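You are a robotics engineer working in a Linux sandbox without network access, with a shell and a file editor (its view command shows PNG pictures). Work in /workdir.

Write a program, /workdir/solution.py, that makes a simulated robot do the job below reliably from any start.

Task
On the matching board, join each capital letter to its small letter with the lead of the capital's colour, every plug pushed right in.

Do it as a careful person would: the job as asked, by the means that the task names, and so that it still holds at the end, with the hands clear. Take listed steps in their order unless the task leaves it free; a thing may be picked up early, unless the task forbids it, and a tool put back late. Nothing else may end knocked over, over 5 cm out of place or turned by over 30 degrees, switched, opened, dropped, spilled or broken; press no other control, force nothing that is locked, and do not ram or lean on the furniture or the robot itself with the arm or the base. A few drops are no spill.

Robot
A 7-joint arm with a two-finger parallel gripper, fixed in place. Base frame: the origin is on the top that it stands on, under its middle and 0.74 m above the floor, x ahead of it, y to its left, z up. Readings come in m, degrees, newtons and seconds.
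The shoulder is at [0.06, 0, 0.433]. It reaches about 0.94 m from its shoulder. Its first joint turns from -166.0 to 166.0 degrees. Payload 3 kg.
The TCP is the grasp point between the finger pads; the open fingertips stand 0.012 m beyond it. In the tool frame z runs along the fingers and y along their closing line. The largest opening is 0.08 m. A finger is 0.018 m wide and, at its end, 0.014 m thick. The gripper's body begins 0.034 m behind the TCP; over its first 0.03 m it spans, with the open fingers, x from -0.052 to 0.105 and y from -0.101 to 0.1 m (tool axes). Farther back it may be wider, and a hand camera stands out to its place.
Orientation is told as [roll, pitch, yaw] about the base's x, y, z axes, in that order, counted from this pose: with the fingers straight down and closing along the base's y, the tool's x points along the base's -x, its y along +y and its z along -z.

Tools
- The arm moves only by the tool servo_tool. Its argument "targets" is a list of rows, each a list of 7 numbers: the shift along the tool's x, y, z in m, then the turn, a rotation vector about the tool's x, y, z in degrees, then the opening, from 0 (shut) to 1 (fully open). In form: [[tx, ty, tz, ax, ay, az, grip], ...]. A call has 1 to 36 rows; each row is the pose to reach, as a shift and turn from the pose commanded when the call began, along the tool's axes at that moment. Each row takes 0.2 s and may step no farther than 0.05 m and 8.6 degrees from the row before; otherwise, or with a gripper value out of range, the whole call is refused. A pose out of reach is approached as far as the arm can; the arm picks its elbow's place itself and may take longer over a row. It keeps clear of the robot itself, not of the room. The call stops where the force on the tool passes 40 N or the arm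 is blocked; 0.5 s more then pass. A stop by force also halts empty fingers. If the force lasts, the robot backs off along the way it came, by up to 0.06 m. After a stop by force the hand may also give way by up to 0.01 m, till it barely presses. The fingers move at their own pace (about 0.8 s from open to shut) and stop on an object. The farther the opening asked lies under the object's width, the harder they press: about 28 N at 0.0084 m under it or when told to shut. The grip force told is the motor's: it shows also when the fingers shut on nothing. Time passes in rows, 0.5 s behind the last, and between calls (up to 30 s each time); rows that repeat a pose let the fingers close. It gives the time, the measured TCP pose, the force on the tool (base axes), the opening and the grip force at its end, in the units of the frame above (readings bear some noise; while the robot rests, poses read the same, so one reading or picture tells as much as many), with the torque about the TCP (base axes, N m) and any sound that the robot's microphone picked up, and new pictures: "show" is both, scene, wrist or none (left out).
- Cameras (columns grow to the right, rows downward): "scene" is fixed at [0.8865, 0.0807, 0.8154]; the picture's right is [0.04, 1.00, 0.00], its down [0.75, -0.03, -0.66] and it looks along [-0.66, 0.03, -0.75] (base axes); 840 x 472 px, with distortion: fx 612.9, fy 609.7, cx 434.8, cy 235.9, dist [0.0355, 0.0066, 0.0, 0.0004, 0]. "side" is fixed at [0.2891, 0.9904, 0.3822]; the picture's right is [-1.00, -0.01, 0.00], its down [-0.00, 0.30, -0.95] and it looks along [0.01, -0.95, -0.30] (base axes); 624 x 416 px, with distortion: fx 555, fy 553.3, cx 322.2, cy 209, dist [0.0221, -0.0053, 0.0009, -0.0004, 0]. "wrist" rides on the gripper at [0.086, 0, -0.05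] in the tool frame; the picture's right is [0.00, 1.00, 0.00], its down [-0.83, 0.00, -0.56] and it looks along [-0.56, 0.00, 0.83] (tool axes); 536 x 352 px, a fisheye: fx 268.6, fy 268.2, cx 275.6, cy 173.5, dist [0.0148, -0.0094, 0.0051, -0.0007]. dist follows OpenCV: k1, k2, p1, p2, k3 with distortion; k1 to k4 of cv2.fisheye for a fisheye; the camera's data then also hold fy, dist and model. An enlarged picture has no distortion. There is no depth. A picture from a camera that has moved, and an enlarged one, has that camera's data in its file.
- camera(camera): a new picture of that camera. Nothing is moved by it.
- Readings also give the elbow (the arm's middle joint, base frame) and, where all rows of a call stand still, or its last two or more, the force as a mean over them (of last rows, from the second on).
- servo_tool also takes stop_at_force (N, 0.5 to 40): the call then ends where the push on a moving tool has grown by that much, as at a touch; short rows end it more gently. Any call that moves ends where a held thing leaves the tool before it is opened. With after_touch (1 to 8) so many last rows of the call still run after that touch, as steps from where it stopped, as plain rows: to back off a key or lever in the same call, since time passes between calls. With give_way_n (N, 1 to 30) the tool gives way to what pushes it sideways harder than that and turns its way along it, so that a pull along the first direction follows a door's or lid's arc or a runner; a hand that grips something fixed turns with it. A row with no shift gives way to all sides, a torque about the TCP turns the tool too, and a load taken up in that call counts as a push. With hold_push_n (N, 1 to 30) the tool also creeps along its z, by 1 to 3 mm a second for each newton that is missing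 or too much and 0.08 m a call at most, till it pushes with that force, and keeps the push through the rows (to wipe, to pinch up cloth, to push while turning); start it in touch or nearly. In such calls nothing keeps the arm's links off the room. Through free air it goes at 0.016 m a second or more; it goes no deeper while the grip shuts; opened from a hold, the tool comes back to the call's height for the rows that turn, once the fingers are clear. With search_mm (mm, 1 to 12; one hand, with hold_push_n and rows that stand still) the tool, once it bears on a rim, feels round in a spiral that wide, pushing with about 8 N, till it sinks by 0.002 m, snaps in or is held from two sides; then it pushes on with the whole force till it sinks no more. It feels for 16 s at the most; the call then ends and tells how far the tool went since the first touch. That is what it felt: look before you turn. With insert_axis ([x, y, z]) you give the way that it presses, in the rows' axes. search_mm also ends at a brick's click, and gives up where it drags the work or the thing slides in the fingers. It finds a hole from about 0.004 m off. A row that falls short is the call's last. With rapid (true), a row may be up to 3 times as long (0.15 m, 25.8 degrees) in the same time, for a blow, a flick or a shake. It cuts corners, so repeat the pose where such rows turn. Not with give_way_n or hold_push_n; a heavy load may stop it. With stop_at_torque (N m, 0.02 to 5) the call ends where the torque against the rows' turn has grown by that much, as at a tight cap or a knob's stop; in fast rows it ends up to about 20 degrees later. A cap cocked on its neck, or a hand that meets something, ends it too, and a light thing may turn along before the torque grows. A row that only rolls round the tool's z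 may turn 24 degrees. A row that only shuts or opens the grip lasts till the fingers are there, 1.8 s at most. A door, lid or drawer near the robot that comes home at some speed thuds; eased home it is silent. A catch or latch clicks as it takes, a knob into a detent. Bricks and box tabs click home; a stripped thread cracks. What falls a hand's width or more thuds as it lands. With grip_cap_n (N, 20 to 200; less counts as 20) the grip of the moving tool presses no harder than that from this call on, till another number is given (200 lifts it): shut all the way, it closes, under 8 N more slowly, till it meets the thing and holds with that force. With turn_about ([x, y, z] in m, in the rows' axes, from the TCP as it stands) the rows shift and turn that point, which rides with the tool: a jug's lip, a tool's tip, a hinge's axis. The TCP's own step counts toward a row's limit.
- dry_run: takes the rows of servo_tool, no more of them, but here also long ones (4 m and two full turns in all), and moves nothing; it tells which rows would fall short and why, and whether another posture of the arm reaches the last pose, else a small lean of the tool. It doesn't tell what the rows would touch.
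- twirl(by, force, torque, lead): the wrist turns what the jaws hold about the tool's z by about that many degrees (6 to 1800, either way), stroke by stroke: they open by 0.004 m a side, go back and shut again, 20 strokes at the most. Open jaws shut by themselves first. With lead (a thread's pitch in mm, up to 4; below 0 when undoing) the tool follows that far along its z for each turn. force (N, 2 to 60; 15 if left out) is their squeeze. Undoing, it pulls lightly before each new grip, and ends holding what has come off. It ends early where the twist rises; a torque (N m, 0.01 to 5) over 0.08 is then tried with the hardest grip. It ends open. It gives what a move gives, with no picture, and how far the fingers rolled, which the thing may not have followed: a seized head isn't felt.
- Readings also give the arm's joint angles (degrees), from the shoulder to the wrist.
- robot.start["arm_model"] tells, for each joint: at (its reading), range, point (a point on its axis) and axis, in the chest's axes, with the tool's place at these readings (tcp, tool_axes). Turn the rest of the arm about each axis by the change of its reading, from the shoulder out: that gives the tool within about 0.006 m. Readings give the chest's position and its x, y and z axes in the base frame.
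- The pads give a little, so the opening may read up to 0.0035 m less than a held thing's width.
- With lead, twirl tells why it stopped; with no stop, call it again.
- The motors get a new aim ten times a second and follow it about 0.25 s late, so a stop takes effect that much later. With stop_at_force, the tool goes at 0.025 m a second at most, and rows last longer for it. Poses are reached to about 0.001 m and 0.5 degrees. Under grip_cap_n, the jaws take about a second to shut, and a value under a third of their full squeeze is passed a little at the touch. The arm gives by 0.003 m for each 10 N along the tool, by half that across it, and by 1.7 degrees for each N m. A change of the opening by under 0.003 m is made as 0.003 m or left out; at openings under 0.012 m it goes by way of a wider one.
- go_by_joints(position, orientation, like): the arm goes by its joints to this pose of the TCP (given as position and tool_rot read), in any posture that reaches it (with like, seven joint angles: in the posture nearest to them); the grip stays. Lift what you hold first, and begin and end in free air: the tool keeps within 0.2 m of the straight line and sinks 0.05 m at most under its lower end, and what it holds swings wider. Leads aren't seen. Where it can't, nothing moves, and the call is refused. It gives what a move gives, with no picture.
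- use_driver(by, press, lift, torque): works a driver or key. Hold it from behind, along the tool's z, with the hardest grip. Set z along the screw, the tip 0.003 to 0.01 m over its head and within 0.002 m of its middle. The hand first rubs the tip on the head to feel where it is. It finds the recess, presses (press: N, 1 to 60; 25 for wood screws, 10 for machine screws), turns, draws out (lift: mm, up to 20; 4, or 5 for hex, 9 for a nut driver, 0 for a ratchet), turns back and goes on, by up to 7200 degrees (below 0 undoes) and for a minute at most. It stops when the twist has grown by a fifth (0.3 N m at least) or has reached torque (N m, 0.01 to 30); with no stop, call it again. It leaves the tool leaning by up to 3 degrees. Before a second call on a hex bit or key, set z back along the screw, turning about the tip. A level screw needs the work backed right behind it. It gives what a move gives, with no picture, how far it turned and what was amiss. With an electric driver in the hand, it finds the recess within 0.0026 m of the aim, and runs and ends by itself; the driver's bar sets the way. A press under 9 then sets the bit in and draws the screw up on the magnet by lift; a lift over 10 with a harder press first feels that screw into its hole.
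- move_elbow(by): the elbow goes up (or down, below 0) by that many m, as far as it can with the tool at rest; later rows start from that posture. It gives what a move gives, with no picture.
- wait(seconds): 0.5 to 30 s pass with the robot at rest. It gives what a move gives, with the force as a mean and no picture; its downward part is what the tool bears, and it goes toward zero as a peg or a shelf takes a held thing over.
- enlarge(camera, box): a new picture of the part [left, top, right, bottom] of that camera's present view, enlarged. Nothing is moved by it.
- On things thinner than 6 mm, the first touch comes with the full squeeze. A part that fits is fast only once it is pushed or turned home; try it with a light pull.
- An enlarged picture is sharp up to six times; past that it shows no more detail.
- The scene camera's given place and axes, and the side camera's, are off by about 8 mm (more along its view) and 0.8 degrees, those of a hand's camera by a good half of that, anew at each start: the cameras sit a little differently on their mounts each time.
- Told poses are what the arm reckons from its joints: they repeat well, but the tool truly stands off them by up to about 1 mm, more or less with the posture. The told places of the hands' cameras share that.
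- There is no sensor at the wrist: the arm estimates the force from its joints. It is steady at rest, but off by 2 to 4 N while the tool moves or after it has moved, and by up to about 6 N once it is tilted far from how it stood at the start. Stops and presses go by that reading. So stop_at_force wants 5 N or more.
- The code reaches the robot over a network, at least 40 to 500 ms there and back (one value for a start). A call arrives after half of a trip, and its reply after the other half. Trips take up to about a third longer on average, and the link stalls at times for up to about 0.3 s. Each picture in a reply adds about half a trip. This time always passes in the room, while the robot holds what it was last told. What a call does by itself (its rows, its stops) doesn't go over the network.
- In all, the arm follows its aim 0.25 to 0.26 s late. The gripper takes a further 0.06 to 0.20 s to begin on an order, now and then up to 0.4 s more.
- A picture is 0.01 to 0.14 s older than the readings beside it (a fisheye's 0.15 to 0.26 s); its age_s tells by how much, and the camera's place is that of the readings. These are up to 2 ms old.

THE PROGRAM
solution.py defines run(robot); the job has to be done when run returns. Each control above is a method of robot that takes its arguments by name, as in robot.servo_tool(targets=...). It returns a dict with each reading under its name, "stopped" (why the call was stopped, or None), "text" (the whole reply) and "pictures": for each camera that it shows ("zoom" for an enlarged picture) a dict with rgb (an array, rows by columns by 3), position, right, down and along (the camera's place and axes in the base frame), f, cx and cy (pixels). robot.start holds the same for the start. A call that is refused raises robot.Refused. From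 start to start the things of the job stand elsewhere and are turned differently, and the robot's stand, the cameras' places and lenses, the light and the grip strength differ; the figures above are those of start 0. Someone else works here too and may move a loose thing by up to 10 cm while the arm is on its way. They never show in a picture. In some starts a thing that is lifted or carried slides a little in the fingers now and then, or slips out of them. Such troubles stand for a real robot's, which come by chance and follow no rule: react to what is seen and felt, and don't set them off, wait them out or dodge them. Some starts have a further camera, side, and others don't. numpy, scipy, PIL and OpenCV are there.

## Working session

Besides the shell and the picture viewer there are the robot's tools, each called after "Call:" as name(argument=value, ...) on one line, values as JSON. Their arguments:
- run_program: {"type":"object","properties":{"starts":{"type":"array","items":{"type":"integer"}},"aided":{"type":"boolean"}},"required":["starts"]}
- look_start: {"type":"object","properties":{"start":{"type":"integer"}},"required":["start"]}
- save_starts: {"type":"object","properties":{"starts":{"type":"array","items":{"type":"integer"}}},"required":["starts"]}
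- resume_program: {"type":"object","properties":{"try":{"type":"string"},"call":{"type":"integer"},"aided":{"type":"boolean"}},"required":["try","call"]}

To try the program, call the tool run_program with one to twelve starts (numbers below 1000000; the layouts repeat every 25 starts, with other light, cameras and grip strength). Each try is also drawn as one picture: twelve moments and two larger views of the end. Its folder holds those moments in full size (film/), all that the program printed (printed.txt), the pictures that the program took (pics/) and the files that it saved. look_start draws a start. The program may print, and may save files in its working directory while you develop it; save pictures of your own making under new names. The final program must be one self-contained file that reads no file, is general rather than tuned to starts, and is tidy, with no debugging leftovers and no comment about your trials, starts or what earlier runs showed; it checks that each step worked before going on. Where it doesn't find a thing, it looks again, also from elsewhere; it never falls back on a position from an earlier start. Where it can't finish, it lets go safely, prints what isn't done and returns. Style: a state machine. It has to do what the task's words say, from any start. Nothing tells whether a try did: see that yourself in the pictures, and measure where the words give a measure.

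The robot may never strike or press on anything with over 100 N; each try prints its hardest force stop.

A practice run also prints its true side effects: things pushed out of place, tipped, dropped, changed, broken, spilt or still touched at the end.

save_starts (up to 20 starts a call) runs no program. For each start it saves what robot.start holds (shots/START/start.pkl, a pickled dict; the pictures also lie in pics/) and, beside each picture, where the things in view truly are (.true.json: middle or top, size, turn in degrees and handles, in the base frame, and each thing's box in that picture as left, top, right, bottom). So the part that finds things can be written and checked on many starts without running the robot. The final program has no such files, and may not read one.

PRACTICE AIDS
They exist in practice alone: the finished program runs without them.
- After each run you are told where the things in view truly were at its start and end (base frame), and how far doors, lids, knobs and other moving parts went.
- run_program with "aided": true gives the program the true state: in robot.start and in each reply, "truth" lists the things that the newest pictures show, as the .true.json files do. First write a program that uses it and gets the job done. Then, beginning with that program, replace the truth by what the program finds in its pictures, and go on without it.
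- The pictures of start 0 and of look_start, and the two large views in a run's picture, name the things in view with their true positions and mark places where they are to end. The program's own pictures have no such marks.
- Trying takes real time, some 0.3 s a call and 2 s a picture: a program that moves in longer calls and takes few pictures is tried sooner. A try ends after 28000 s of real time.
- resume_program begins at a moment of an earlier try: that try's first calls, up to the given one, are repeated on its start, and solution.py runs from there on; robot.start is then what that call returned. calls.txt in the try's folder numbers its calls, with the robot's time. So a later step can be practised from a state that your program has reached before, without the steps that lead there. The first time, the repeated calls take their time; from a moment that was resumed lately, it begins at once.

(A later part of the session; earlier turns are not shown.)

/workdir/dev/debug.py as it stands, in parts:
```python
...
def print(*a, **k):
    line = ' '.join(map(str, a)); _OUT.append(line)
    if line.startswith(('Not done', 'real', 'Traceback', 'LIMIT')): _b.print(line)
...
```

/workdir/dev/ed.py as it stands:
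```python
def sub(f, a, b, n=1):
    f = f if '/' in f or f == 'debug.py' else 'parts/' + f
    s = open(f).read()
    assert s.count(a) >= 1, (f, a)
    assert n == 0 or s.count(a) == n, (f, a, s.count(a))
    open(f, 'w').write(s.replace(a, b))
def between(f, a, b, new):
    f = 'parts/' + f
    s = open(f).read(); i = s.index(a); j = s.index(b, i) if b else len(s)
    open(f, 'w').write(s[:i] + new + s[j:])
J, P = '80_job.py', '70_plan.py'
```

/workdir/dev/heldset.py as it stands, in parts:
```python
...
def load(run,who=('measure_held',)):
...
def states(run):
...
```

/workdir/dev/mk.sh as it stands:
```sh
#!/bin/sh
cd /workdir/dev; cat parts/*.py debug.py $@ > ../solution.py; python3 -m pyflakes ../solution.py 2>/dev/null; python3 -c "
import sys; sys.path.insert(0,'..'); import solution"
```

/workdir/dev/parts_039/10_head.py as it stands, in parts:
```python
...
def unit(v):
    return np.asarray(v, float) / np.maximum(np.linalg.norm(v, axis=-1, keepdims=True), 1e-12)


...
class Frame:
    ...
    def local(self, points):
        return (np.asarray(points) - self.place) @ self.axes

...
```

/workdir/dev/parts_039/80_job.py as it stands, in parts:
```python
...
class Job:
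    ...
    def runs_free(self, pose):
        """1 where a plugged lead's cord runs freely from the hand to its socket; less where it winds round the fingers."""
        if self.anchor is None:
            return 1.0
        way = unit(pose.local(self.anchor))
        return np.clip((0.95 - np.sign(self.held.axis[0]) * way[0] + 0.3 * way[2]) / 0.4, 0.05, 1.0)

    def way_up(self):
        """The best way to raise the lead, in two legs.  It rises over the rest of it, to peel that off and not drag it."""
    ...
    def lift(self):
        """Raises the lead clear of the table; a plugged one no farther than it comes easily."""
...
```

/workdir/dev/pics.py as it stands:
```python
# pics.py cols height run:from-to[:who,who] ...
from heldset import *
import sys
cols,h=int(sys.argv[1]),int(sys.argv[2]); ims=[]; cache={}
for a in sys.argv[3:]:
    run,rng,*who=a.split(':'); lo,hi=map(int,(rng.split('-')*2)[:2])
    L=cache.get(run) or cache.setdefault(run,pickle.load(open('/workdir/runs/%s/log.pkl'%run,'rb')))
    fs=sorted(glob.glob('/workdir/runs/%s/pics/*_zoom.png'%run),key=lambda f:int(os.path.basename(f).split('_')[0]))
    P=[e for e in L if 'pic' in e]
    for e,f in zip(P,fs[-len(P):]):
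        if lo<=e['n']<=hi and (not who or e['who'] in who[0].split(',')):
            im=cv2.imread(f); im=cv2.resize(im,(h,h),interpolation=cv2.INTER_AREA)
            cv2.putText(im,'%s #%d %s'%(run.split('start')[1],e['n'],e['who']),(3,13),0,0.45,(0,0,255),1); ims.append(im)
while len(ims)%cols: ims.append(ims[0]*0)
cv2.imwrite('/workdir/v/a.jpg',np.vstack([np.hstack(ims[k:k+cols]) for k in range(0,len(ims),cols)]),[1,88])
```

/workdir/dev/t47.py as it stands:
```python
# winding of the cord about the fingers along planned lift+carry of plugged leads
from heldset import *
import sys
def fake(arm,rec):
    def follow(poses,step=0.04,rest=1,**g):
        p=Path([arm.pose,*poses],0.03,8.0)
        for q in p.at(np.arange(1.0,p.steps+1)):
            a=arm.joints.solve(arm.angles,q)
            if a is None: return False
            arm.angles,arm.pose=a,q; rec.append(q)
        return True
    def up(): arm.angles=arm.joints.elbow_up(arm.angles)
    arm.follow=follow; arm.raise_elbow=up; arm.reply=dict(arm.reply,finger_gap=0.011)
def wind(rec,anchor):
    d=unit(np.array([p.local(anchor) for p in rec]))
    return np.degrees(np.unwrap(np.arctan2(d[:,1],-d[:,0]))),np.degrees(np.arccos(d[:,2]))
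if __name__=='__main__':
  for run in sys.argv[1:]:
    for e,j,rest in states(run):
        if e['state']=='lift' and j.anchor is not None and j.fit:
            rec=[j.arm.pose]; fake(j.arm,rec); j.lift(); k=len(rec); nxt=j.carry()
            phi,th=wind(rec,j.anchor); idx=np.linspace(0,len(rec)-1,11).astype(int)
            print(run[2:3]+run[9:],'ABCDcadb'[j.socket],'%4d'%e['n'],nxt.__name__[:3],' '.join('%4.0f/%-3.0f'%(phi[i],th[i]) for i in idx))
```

View /workdir/v/a.jpg

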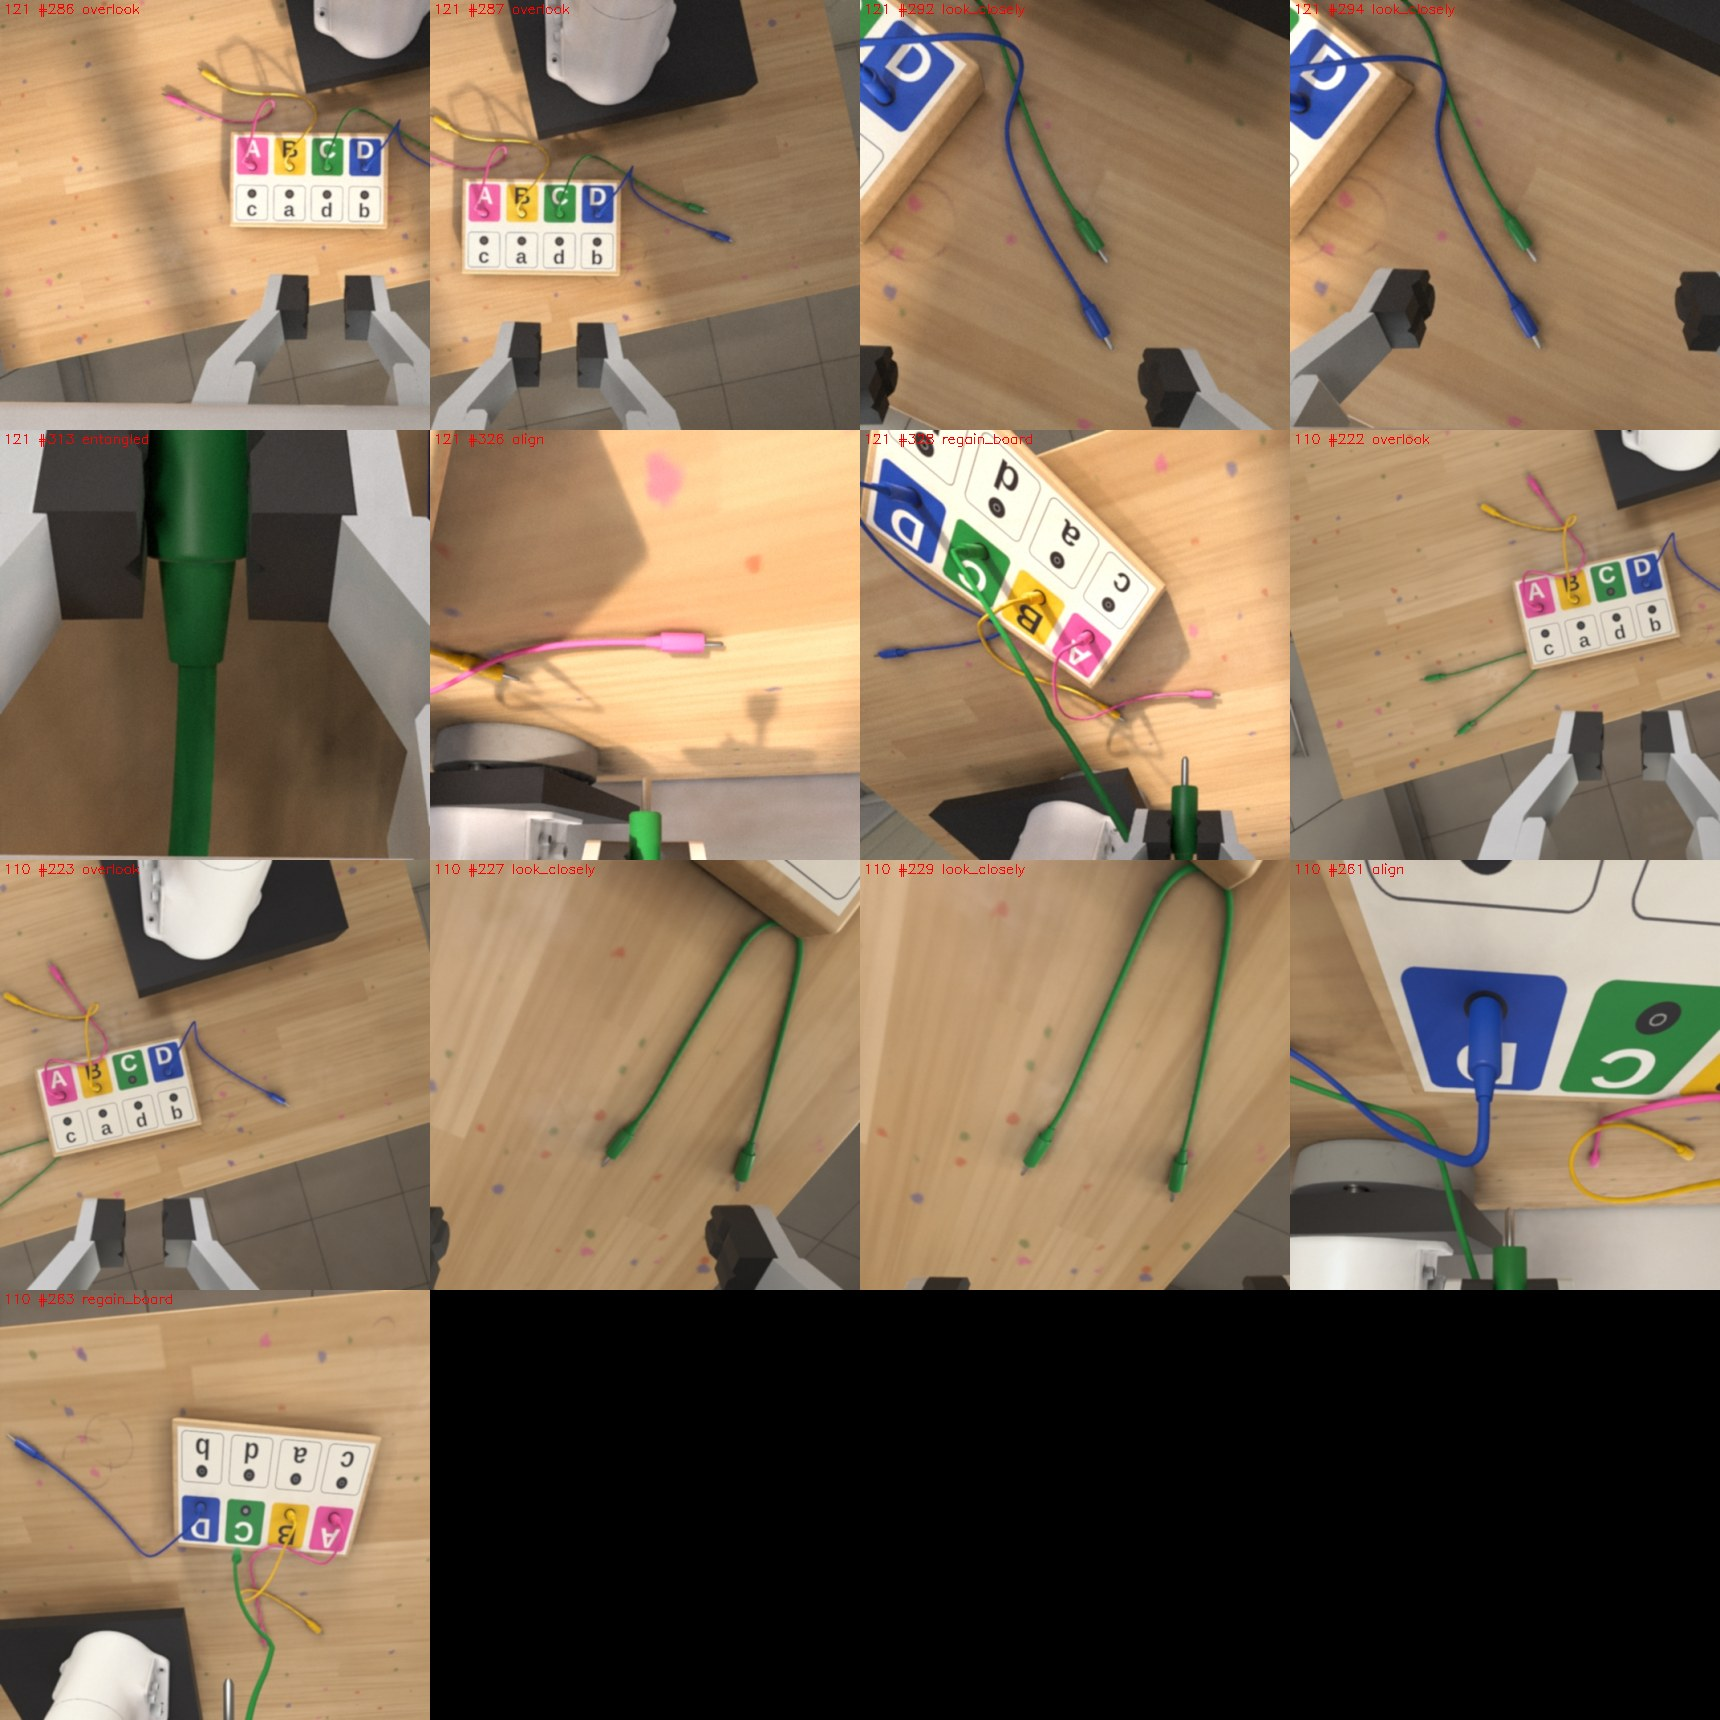

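```bash
cd /workdir/dev; python - <<'EOF'
from ed import *
between(J, "    def runs_free(self, pose):", "    def way_up(", '''    def runs_free(self, pose):
        """1 where a plugged lead's cord runs freely from the hand to its socket; less where it winds round the fingers or is drawn tight."""
        if self.anchor is None:
            return 1.0
        way = pose.local(self.anchor)
        straight = np.clip((0.95 - np.sign(self.held.axis[0]) * unit(way)[0] + 0.3 * unit(way)[2]) / 0.4, 0.05, 1.0)
        return straight * np.clip((self.slack + 0.03 - np.linalg.norm(way)) / 0.02, 0.0, 1.0)

''')
EOF
./mk.sh; cat t54.py; ./brief.sh 039_start122 039_start117 039_start114 039_start101 | cut -c1-420
```

```text
# offline replay of the planning states: what they lead to now
from t47 import *
import time
for run in sys.argv[1:]:
    out=[]
    for e,j,rest in states(run):
        t0=time.time(); a=j.arm
        if e['state']=='lift':
            rec=[a.pose]; fake(a,rec); a.grip=lambda o:None; a.feel=lambda p,f=0,step=0,a=a:a.follow(p); a.unwind=lambda h=0:out.append('UNWIND') 
            nxt=j.lift(); n2=nxt().__name__; x=min(p.at(BODY)[:,0].min() for p in rec)
            out.append('%s#%d %s>%s%s%s'%('ABCDcadb'[j.socket],e['n'],nxt.__name__[:3],n2[:3],' x%.2f'%x if x<-0.15 else '',' (%.2f,%.2f)'%tuple(a.pose.place[:2]) if n2=='let_go' else ''))
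        elif e['state']=='approach':
            c,g,p=j.best_grasp(j.nearby)
            out.append('g%.1f%s'%(c,'' if g is None else 'COV'*int(g.covered)+'CORD'*g.by_cord))
        if time.time()-t0>6: out.append('[%.0fs]'%(time.time()-t0))
    print(run,' '.join(out))
== 039_start122
{board [ 0.3006 -0.1883  0.0398] 76.6 table [-0.2   -0.655  0.505  0.435]} 
#30 t52 blue>D: n2 g0.0/l50 a48.1 [#55 LIFT] az68 T0 a47.5 a45.8 <snap> st-0.5 
#88 t172 pink>A: n2 g6.6/l20 a22.5 [#115 LIFT] [#119 RELAY] [ 0.206 -0.388 0.015] yaw -140 [#126 LET_GO] [#127 BACK_OFF] 
#133 t278 pink>A: n1 g0.1/l50 a49.5 [#159 LIFT] az-160 T0 a50.1 a50.1 <snap> st-0.5 
#194 t404 green>C: n2 g0.7/l50 a47.4 [#217 LIFT] az86 T0 a47.9 a47.4 <snap> st-0.5 
#251 t530 yellow>B: n2 g1.5/l50 a48.0 [#279 LIFT] az-112 T0 a48.6 a48.6 <snap> st-1.5 
#310 t658 yellow>b: n1 g1.5/l38 a36.9 [#336 LIFT] T0 a36.3 a36.3 <snap> st1.5 {pinched -1} [#358 RAKE] st0.5 
#373 t798 green>c: n0 n1 g0.0/l50 a48.2 [#403 LIFT] T0 a48.8 a49.4 st5.75 [#430 PRESS] !!#435 STOP 9: the force on the tool passed its limit at 43 N (the  [0.3 st5.5 [#438 RAKE] st5.5 [#445 PRESS] st5.5 [#450 RAKE] st5.75 [#457 PRESS] st5.5 [#462 RAKE] st5.5 [#469 PRESS] st4.75 [#477 PULL_OUT] a51.1 [#483 SWEEP] a51.7 a51.7 st4.25 [#505 PRESS] st4.25 [#511 RAKE] st4.5 [#518 PRESS] st4.75 [#524 RAKE] st5.0 [#531 PRESS
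#583 t1221 pink>a: n1 g0.2/l50 a50.9 [#608 LIFT] T0 a49.7 a51.4 [#625 WITHDRAW] a52.0 [#631 WITHDRAW] a51.4 <snap> st-0.75 
#648 t1358 blue>d: n1 g0.7/l44 a42.4 [#674 LIFT] T0 a46.5 a41.9 st5.0 [#698 PRESS] <snap> !!#700 STOP 12: the force on the tool passed its limit at 42 N (the hear st-0.75 [#712 INSPECT] st-1.0 st6.25 st0.5 st5.0 st0.25 st-0.5 st-0.25 st-0.75 st-2.0 st-0.5 [#730 TIDY] [#730 FINISH] {real 2065 t1528 home [0, 1, 2, 3, 4, 5, 6, 7] seek0:2 pull4:2}
== 039_start117
{board [0.2835 0.2075 0.0406] 114.4 table [-0.2   -0.41   0.515  0.65 ]} 
#30 t47 blue>D: n2 g0.4/l50 a44.6 [#53 LIFT] az132 T0 a45.2 a44.6 <snap> st-0.25 
#82 t153 green>C: n2 g0.0/l50 a47.9 [#109 LIFT] az114 T0 a51.9 a46.7 <snap> st0.0 
#145 t274 pink>A: n2 
#159 t296 yellow>B: n2 g0.0/l50 a49.0 [#184 LIFT] az-66 T0 a47.9 a47.9 <snap> st-0.25 
#218 t410 pink>A: n2 g7.4/l35 !!#243 STOP 1: the force on the tool passed its limit at 40 N (the  [0.2 a35.1 [#246 LIFT] [#254 RELAY] [ 0.205 -0.315 0.022] yaw -180 [#266 LET_GO] [#267 BACK_OFF] 
#278 t525 pink>A: n1 g0.4/l50 a48.8 [#304 LIFT] az-77 T0 a48.8 a48.2 <snap> st0.0 
#340 t650 pink>a: n1 g0.0/l50 a49.4 [#365 LIFT] T0 a47.7 a48.2 <snap> st-0.25 
#396 t766 yellow>b: n1 g4.2/l0 a13.3 [#418 LIFT] [#421 RELAY] [ 0.394 -0.038 0.014] yaw -234 [#425 LET_GO] [#426 BACK_OFF] 
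#432 t849 yellow>b: JUMP n1 g2.2/l38 a37.1 [#457 LIFT] T0 a37.1 a37.1 <snap> st-0.25 
#491 t972 green>c: n0 n0 n1 g0.7/l44 a43.2 [#532 LIFT] T0 a48.9 a43.2 <snap> st3.0 {pinched -1} [#556 RAKE] st-0.25 
#572 t1132 blue>d: n1 g0.4/l50 a49.3 [#596 LIFT] T0 a51.0 a49.8 st1.75 [#620 PRESS] <snap> st-0.5 [#634 INSPECT] st-1.75 st-1.0 st-1.0 st-1.0 st-1.25 st-1.25 st-1.5 st-1.25 [#646 TIDY] [#646 FINISH] {real 2223 t1270 home [0, 1, 2, 3, 4, 5, 6, 7] seek0:3 seek7:2}
== 039_start114
{board [0.268  0.2118 0.0397] 113.9 table [-0.2  -0.4   0.51  0.65]} 
#28 t42 blue>D: n2 g0.3/l50 a45.0 [#50 LIFT] az135 T0 a43.3 a43.9 <snap> st-0.5 
#79 t141 green>C: n2 g0.0/l50 a45.0 [#103 LIFT] az114 T0 a45.0 a44.5 <snap> st-0.25 
#137 t252 pink>A: n2 g5.1/l-30 a-24.6 [#164 LIFT] SHORT#167 [#167 RELAY] [ 0.11 -0.305 0.016] yaw 0 [#174 LET_GO] [#175 BACK_OFF] 
#185 t347 pink>A: n1 g0.1/l50 a46.7 [#212 LIFT] az-51 T0 a46.2 a45.0 <snap> st0.0 
#245 t459 yellow>B: n2 g0.0/l50 a48.7 [#271 LIFT] az-75 T0 a47.6 a47.0 <snap> st-0.25 
#304 t566 yellow>b: n1 g0.4/l47 a41.2 [#325 LIFT] T0 a41.2 a41.2 <snap> st-0.25 
#354 t665 pink>a: n0 n0 n0 
#377 t700 pink>a: n0 n0 n0 
#400 t734 green>c: n1 g1.8/l47 a46.8 [#426 LIFT] T0 a47.9 a46.8 <snap> st-0.5 
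#458 t847 blue>d: n1 g0.4/l47 a46.2 [#486 LIFT] T0 a46.8 a45.7 st4.5 [#509 PRESS] <snap> st-0.25 
#526 t967 pink>a: n0 n0 
#546 t996 pink>a: n0 n0 g8.4/l20/CORD [#575 LIFT] [#579 RELAY] [ 0.379 -0.094 0.015] yaw -246 [#584 LET_GO] [#585 BACK_OFF] 
#593 t1086 pink>a: n1 g0.0/l50 a51.3 [#619 LIFT] T0 a51.9 a51.9 <snap> st-0.25 [#650 INSPECT] st0.0 st0.0 st5.0 st4.5 st-0.25 stNone st0.25 st0.25 st-2.0 st1.5 st-1.0 [#670 TIDY] {pull (7, array([0.0278, 0.0118, 0.    ])) gap 3 -> 25 board [0.2689 0.2114] 114} [#692 TIDY] [#692 FINISH] {real 1814 t1262 home [0, 1, 2, 3, 4, 5, 6, 7] seek0:2 seek5:5}
== 039_start101
{board [0.289  0.1928 0.04  ] 88.7 table [-0.2   -0.465  0.565  0.645]} 
#29 t42 blue>D: n2 g0.2/l50 a48.3 [#50 LIFT] az122 T0 a48.3 a48.3 <snap> st-0.25 
#78 t136 green>C: n2 g0.0/l50 a44.5 [#102 LIFT] az140 T0 a43.3 a45.1 <snap> st0.25 
#135 t244 pink>A: n2 g0.8/l50 a49.3 [#163 LIFT] az-85 T0 a48.7 a47.6 <snap> st0.0 
#197 t357 yellow>B: n2 g0.0/l50 a46.8 [#222 LIFT] az122 T0 a47.9 a46.2 <snap> st-0.5 
#253 t462 yellow>b: n1 g6.7/l-30 a-21.2 [#279 LIFT] [#283 RELAY] [ 0.372 -0.082 0.016] yaw -246 [#291 LET_GO] [#292 BACK_OFF] 
#299 t555 yellow>b: n1 g0.4/l47 a41.8 [#321 LIFT] T0 a41.2 a42.4 <snap> st-0.5 
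#349 t660 pink>a: n1 g1.2/l50 a50.4 [#374 LIFT] T0 a49.8 a49.8 <snap> st-0.25 
#405 t759 green>c: n1 g0.0/l50 a49.2 [#431 LIFT] T0 a49.8 a48.7 <snap> st-0.5 
#465 t873 blue>d: n1 g0.0/l50 a51.2 [#491 LIFT] T0 a48.9 a48.9 <snap> st-0.5 [#523 INSPECT] st-1.75 st-0.25 stNone st3.75 st0.75 st-0.25 st-0.25 st-0.75 st-1.25 st-1.5 [#541 TIDY] [#541 FINISH] {real 1503 t1002 home [0, 1, 2, 3, 4, 5, 6, 7] seek7:2}
```

```bash
cd /workdir/dev; awk '/^#373 /{p=1} /^#583 /{p=0} p' ../runs/039_start122/trace.txt | grep -v "held\|^#.*release" | cut -c1-150 | tail -62; python pics.py 6 310 039_start122:415-583:align,look_at_socket
```

```text
#426 t920 push 
     #427 STOP 8: dF as much as was aske [0.311, -0.2922, 0.0687] F [-1.6, -3.3, 0.8]
     tip [-0.4 -1.6 -9.1]
     stands 5.75 c [0.302, -0.29, 0.059]
#430 t927 press 
     #435 STOP 9: the force on the tool passed its limit at 43 N (the  [0.3017, -0.2904, 0.0901] F [-1.0, 0.2, 5.9]
     stands 5.5 c [0.302, -0.29, 0.059]
#438 t940 rake 
     stands 5.5 c [0.302, -0.291, 0.059]
#445 t955 press 
     #447 STOP 9: dF as much as was aske [0.3019, -0.2911, 0.0902] F [-1.2, 1.4, 5.6]
     stands 5.5 c [0.302, -0.291, 0.059]
#450 t963 rake 
     stands 5.75 c [0.301, -0.291, 0.059]
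#457 t978 press 
     #459 STOP 9: dF as much as was aske [0.3015, -0.2902, 0.09] F [-2.1, 0.7, 4.8]
     stands 5.5 c [0.302, -0.29, 0.059]
#462 t987 rake 
     stands 5.5 c [0.302, -0.29, 0.059]
#469 t1002 press 
     #474 STOP 9: dF as much as was aske [0.3018, -0.2904, 0.0892] F [-0.9, 2.5, 8.1]
     stands 4.75 c [0.302, -0.29, 0.058]
#477 t1014 pull_out 
#483 t1025 sweep 
#490 t1042 align 
#495 t1050 enter 
     #500 STOP 12: dF as much as was ask [0.3076, -0.2913, 0.0741] F [-0.4, -0.3, 2.2]
     tip [-0.5  0.5 -3.7]
#501 t1061 push 
     #502 STOP 8: dF as much as was aske [0.3084, -0.2911, 0.0675] F [-0.6, -2.4, 3.4]
     tip [-0.4 -0.3 -9.6]
     stands 4.25 c [0.301, -0.29, 0.057]
#505 t1068 press 
     #508 STOP 9: dF as much as was aske [0.3017, -0.2902, 0.0885] F [0.7, -0.6, 5.6]
     stands 4.25 c [0.302, -0.29, 0.057]
#511 t1078 rake 
     stands 4.5 c [0.301, -0.29, 0.057]
#518 t1093 press 
     #521 STOP 9: dF as much as was aske [0.3021, -0.2903, 0.0889] F [0.4, 0.4, 4.0]
     stands 4.75 c [0.302, -0.29, 0.058]
#524 t1102 rake 
     stands 5.0 c [0.301, -0.29, 0.058]
#531 t1118 press 
     #534 STOP 10: dF as much as was ask [0.3021, -0.2905, 0.0887] F [-0.5, 1.1, 7.5]
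     stands 4.5 c [0.302, -0.29, 0.058]
#537 t1128 rake 
     stands 4.5 c [0.302, -0.29, 0.058]
#544 t1143 press 
     #547 STOP 9: dF as much as was aske [0.3018, -0.29, 0.089] F [-0.8, -1.0, 6.1]
     stands 4.5 c [0.302, -0.29, 0.058]
#550 t1153 pull_out 
#556 t1164 sweep 
#561 t1177 align 
#566 t1186 enter 
     #571 STOP 10: dF as much as was ask [0.3092, -0.292, 0.0762] F [1.4, 1.1, 1.9]
     tip [-0.1  0.2 -4.2]
#572 t1197 push 
     #573 STOP 9: dF as much as was aske heard snap [0.3089, -0.2914, 0.0649] F [0.5, -1.8, -7.9]
     tip [ -0.2   0.4 -12.5]
     stands -0.5 c [0.301, -0.29, 0.053]
#576 t1204 leave 
     under y<g
```

View /workdir/v/a.jpg

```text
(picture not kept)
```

```bash
cd /workdir/dev; (for r in 039_start121 039_start117 039_start114 039_start101 039_start122 039_start119 034_start55 034_start61; do python t54.py $r & done; wait) 2>&1 | cut -c1-330; nproc
```

```text
039_start119 g2.1 D#55 car>ali g1.5 A#118 car>ali g0.6 B#180 car>ali g0.0 C#236 car>ali g10.8CORD g1.2 b#311 car>ali g0.6 a#367 car>ali g0.4 d#426 car>ali g1.6 c#490 car>ali
039_start101 g0.2 D#50 car>ali g0.0 C#102 car>ali g0.8 A#163 car>ali g0.0 B#222 car>ali g6.7 b#279 rel>let (0.37,-0.08) g0.4 b#321 car>ali g1.2 a#374 car>ali g0.0 c#431 car>ali g0.0 d#491 car>ali
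034_start61 g0.5 D#52 car>ali g0.0 C#109 car>ali g0.0 B#173 car>ali g4.2 A#237 rel>let (0.11,-0.31) [7s] g0.0 A#288 car>ali g0.0 B#347 car>ali g12.1COV g1.0 a#412 car>ali g0.5 c#473 car>ali g0.2 d#533 car>ali g1.2 g2.8 b#614 car>ali
039_start122 g0.0 D#55 car>ali g6.6 A#115 rel>let (0.21,-0.39) [11s] g0.1 A#159 car>ali g0.7 [6s] C#217 car>ali g1.6 [8s] B#279 car>ali g1.6 b#336 car>ali g0.0 c#403 car>ali g0.2 a#608 car>ali g0.8 d#674 car>ali
039_start114 g0.3 D#50 car>ali g0.0 C#103 car>ali g5.1 A#164 rel>let (0.11,-0.30) [14s] g0.1 A#212 car>ali g0.0 B#271 car>ali g0.4 b#325 car>ali g8.4CORD g1.8 c#426 car>ali g0.4 d#486 car>ali g8.4CORD a#575 rel>let (0.38,-0.09) g0.0 a#619 car>ali
039_start121 g2.2 D#59 car>ali g0.9 A#121 car>ali g0.1 B#191 car>ali g0.1 C#253 car>ali g0.5 c#314 car>ali g10.6CORD [7s] g0.2 a#395 car>ali g0.0 d#445 car>ali g7.0 g9.7 b#518 rel>let (0.31,0.01) [6s] g6.7 b#552 rel>let (0.29,0.14) g0.0 b#597 car>ali
039_start117 g0.4 D#53 car>ali g0.0 C#109 car>ali ginf g0.0 B#184 car>ali g7.5 A#246 rel>let (0.11,-0.28) [14s] g0.4 A#304 car>ali g0.0 a#365 car>ali g4.8 b#418 rel>set [13s] g2.2 b#457 car>ali g0.7 c#532 car>ali g0.4 d#596 car>ali
034_start55 g4.4 D#52 rel>let (0.38,0.48) g0.4 D#97 car>ali g1.7 A#156 car>ali g0.0 C#211 car>ali g6.7 g8.5 B#307 rel>let (0.38,-0.29) [27s] g0.0 B#360 car>ali ginf g0.5 c#442 car>ali g0.6 a#498 car>ali g1.7 d#558 car>ali g1.3 b#612 car>ali
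2
```

```bash
cd /workdir/dev; cat t47.py | head -30; cat > t56.py <<'EOF'
from t47 import *
for arg in sys.argv[1:]:
    run,n=arg.split(':')
    for old in (True,False):
      for e,j,rest in states(run):
        if e['state']=='lift' and e['n']==int(n):
            a=j.arm
            if old:
                def rf(pose,j=j):
                    way=unit(pose.local(j.anchor)); return np.clip((0.95 - np.sign(j.held.axis[0]) * way[0] + 0.3 * way[2]) / 0.4, 0.05, 1.0)
                j.runs_free=rf
            rec=[a.pose]; fake(a,rec); a.grip=lambda o:None; a.feel=lambda p,f=0,step=0,a=a:a.follow(p); a.unwind=lambda h=0:print('UNWIND')
            nxt=j.lift(); k=len(rec); ang=np.degrees(a.angles).round(); n2=nxt().__name__
            print(run,'old' if old else 'new',nxt.__name__,n2,'lift max %.3f'%max(np.linalg.norm(p.place-j.anchor) for p in rec[:k]),'end',rec[k-1].place.round(3),ang,'then max %.3f'%max([np.linalg.norm(p.place-j.anchor) for p in rec[k:]] or [0]))
EOF
python t56.py 039_start121:314 039_start117:418
```

```text
# winding of the cord about the fingers along planned lift+carry of plugged leads
from heldset import *
import sys
def fake(arm,rec):
    def follow(poses,step=0.04,rest=1,**g):
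        p=Path([arm.pose,*poses],0.03,8.0)
        for q in p.at(np.arange(1.0,p.steps+1)):
            a=arm.joints.solve(arm.angles,q)
            if a is None: return False
            arm.angles,arm.pose=a,q; rec.append(q)
        return True
    def up(): arm.angles=arm.joints.elbow_up(arm.angles)
    arm.follow=follow; arm.raise_elbow=up; arm.reply=dict(arm.reply,finger_gap=0.011)
def wind(rec,anchor):
    d=unit(np.array([p.local(anchor) for p in rec]))
    return np.degrees(np.unwrap(np.arctan2(d[:,1],-d[:,0]))),np.degrees(np.arccos(d[:,2]))
if __name__=='__main__':
  for run in sys.argv[1:]:
    for e,j,rest in states(run):
        if e['state']=='lift' and j.anchor is not None and j.fit:
            rec=[j.arm.pose]; fake(j.arm,rec); j.lift(); k=len(rec); nxt=j.carry()
            phi,th=wind(rec,j.anchor); idx=np.linspace(0,len(rec)-1,11).astype(int)
            print(run[2:3]+run[9:],'ABCDcadb'[j.socket],'%4d'%e['n'],nxt.__name__[:3],' '.join('%4.0f/%-3.0f'%(phi[i],th[i]) for i in idx))
039_start121 old carry align lift max 0.360 end [0.294 0.062 0.301] [  19.  -11.   -4.  152.   -1.   84. -171.] then max 0.290
039_start121 new carry align lift max 0.254 end [0.302 0.119 0.15 ] [-14.   8.  21. 174. 130.  49.  -3.] then max 0.306
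039_start117 old relay set_down lift max 0.171 end [0.315 0.041 0.15 ] [ -14.    6.    6.  174.  -58.    1. -116.] then max 0.293
039_start117 new relay set_down lift max 0.171 end [0.315 0.041 0.15 ] [ -14.    6.    6.  174.  -58.    1. -116.] then max 0.293
```

```bash
cd /workdir/dev; python pics.py 4 430 039_start114:353-377:overlook,look_closely; python - <<'EOF'
import pickle
L=pickle.load(open('/workdir/runs/039_start114/log.pkl','rb'))
for e in L:
    if 'pic' in e and 353<=e['n']<=377: print(e['n'],[(t['centre'],t.get('tilt')) for t in e['truth'] if t['name']=='pink plug'])
EOF
```

```text
353 [([0.539, -0.007, -0.031], 39), ([0.287, 0.111, 0.052], 0)]
354 [([0.539, -0.007, -0.031], 39), ([0.287, 0.111, 0.052], 0)]
358 [([0.539, -0.007, -0.031], 39), ([0.287, 0.111, 0.052], 0)]
360 [([0.539, -0.007, -0.031], 39), ([0.287, 0.111, 0.052], 0)]
365 [([0.539, -0.007, -0.031], 39), ([0.287, 0.111, 0.052], 0)]
367 [([0.539, -0.007, -0.031], 39), ([0.287, 0.111, 0.052], 0)]
369 [([0.539, -0.007, -0.031], 39), ([0.287, 0.111, 0.052], 0)]
371 [([0.539, -0.007, -0.031], 39), ([0.287, 0.111, 0.052], 0)]
376 [([0.539, -0.007, -0.031], 39), ([0.287, 0.111, 0.052], 0)]
377 [([0.539, -0.007, -0.031], 39), ([0.287, 0.111, 0.052], 0)]
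```

View /workdir/v/a.jpg

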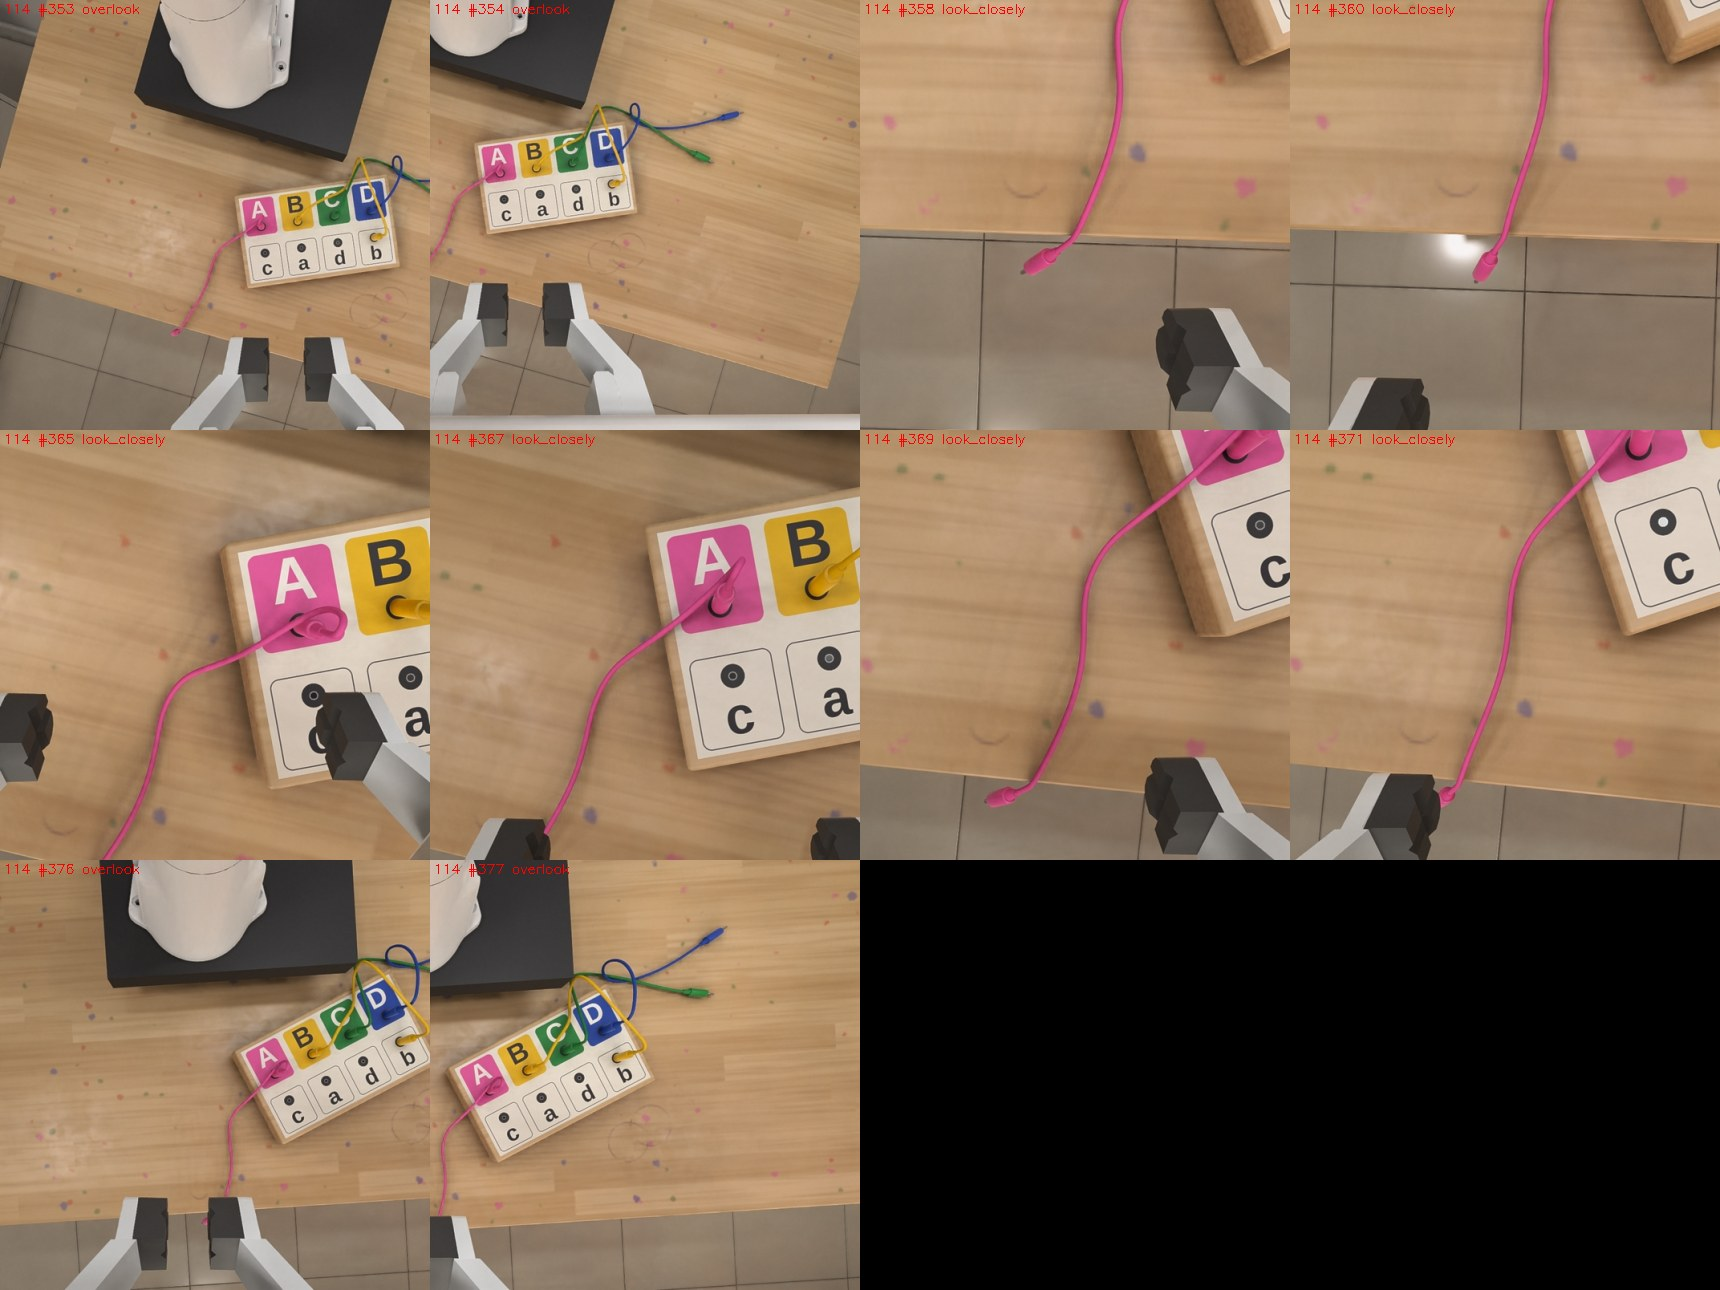

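```bash
cd /workdir/dev; python - <<'EOF'
import pickle
L=pickle.load(open('/workdir/runs/039_start114/log.pkl','rb'))
last=None
for e in L:
    if 'pic' in e and 212<=e['n']<=354:
        p=[t['centre'] for t in e['truth'] if t['name']=='pink plug' and abs(t['centre'][2]-0.052)>0.01]
        if p and p!=last: print(e['n'],e['who'],e['state'],p); last=p
EOF
python pics.py 4 430 039_start114:222-305:overlook,align
```

```text
212 measure_held take [[0.107, -0.307, 0.007], [0.45, -0.268, 0.032]]
223 align align [[0.535, -0.015, -0.013], [0.288, 0.112, 0.136]]
227 align align [[0.537, -0.009, -0.03], [0.287, 0.111, 0.073]]
236 look_at_socket release [[0.539, -0.007, -0.031]]
```

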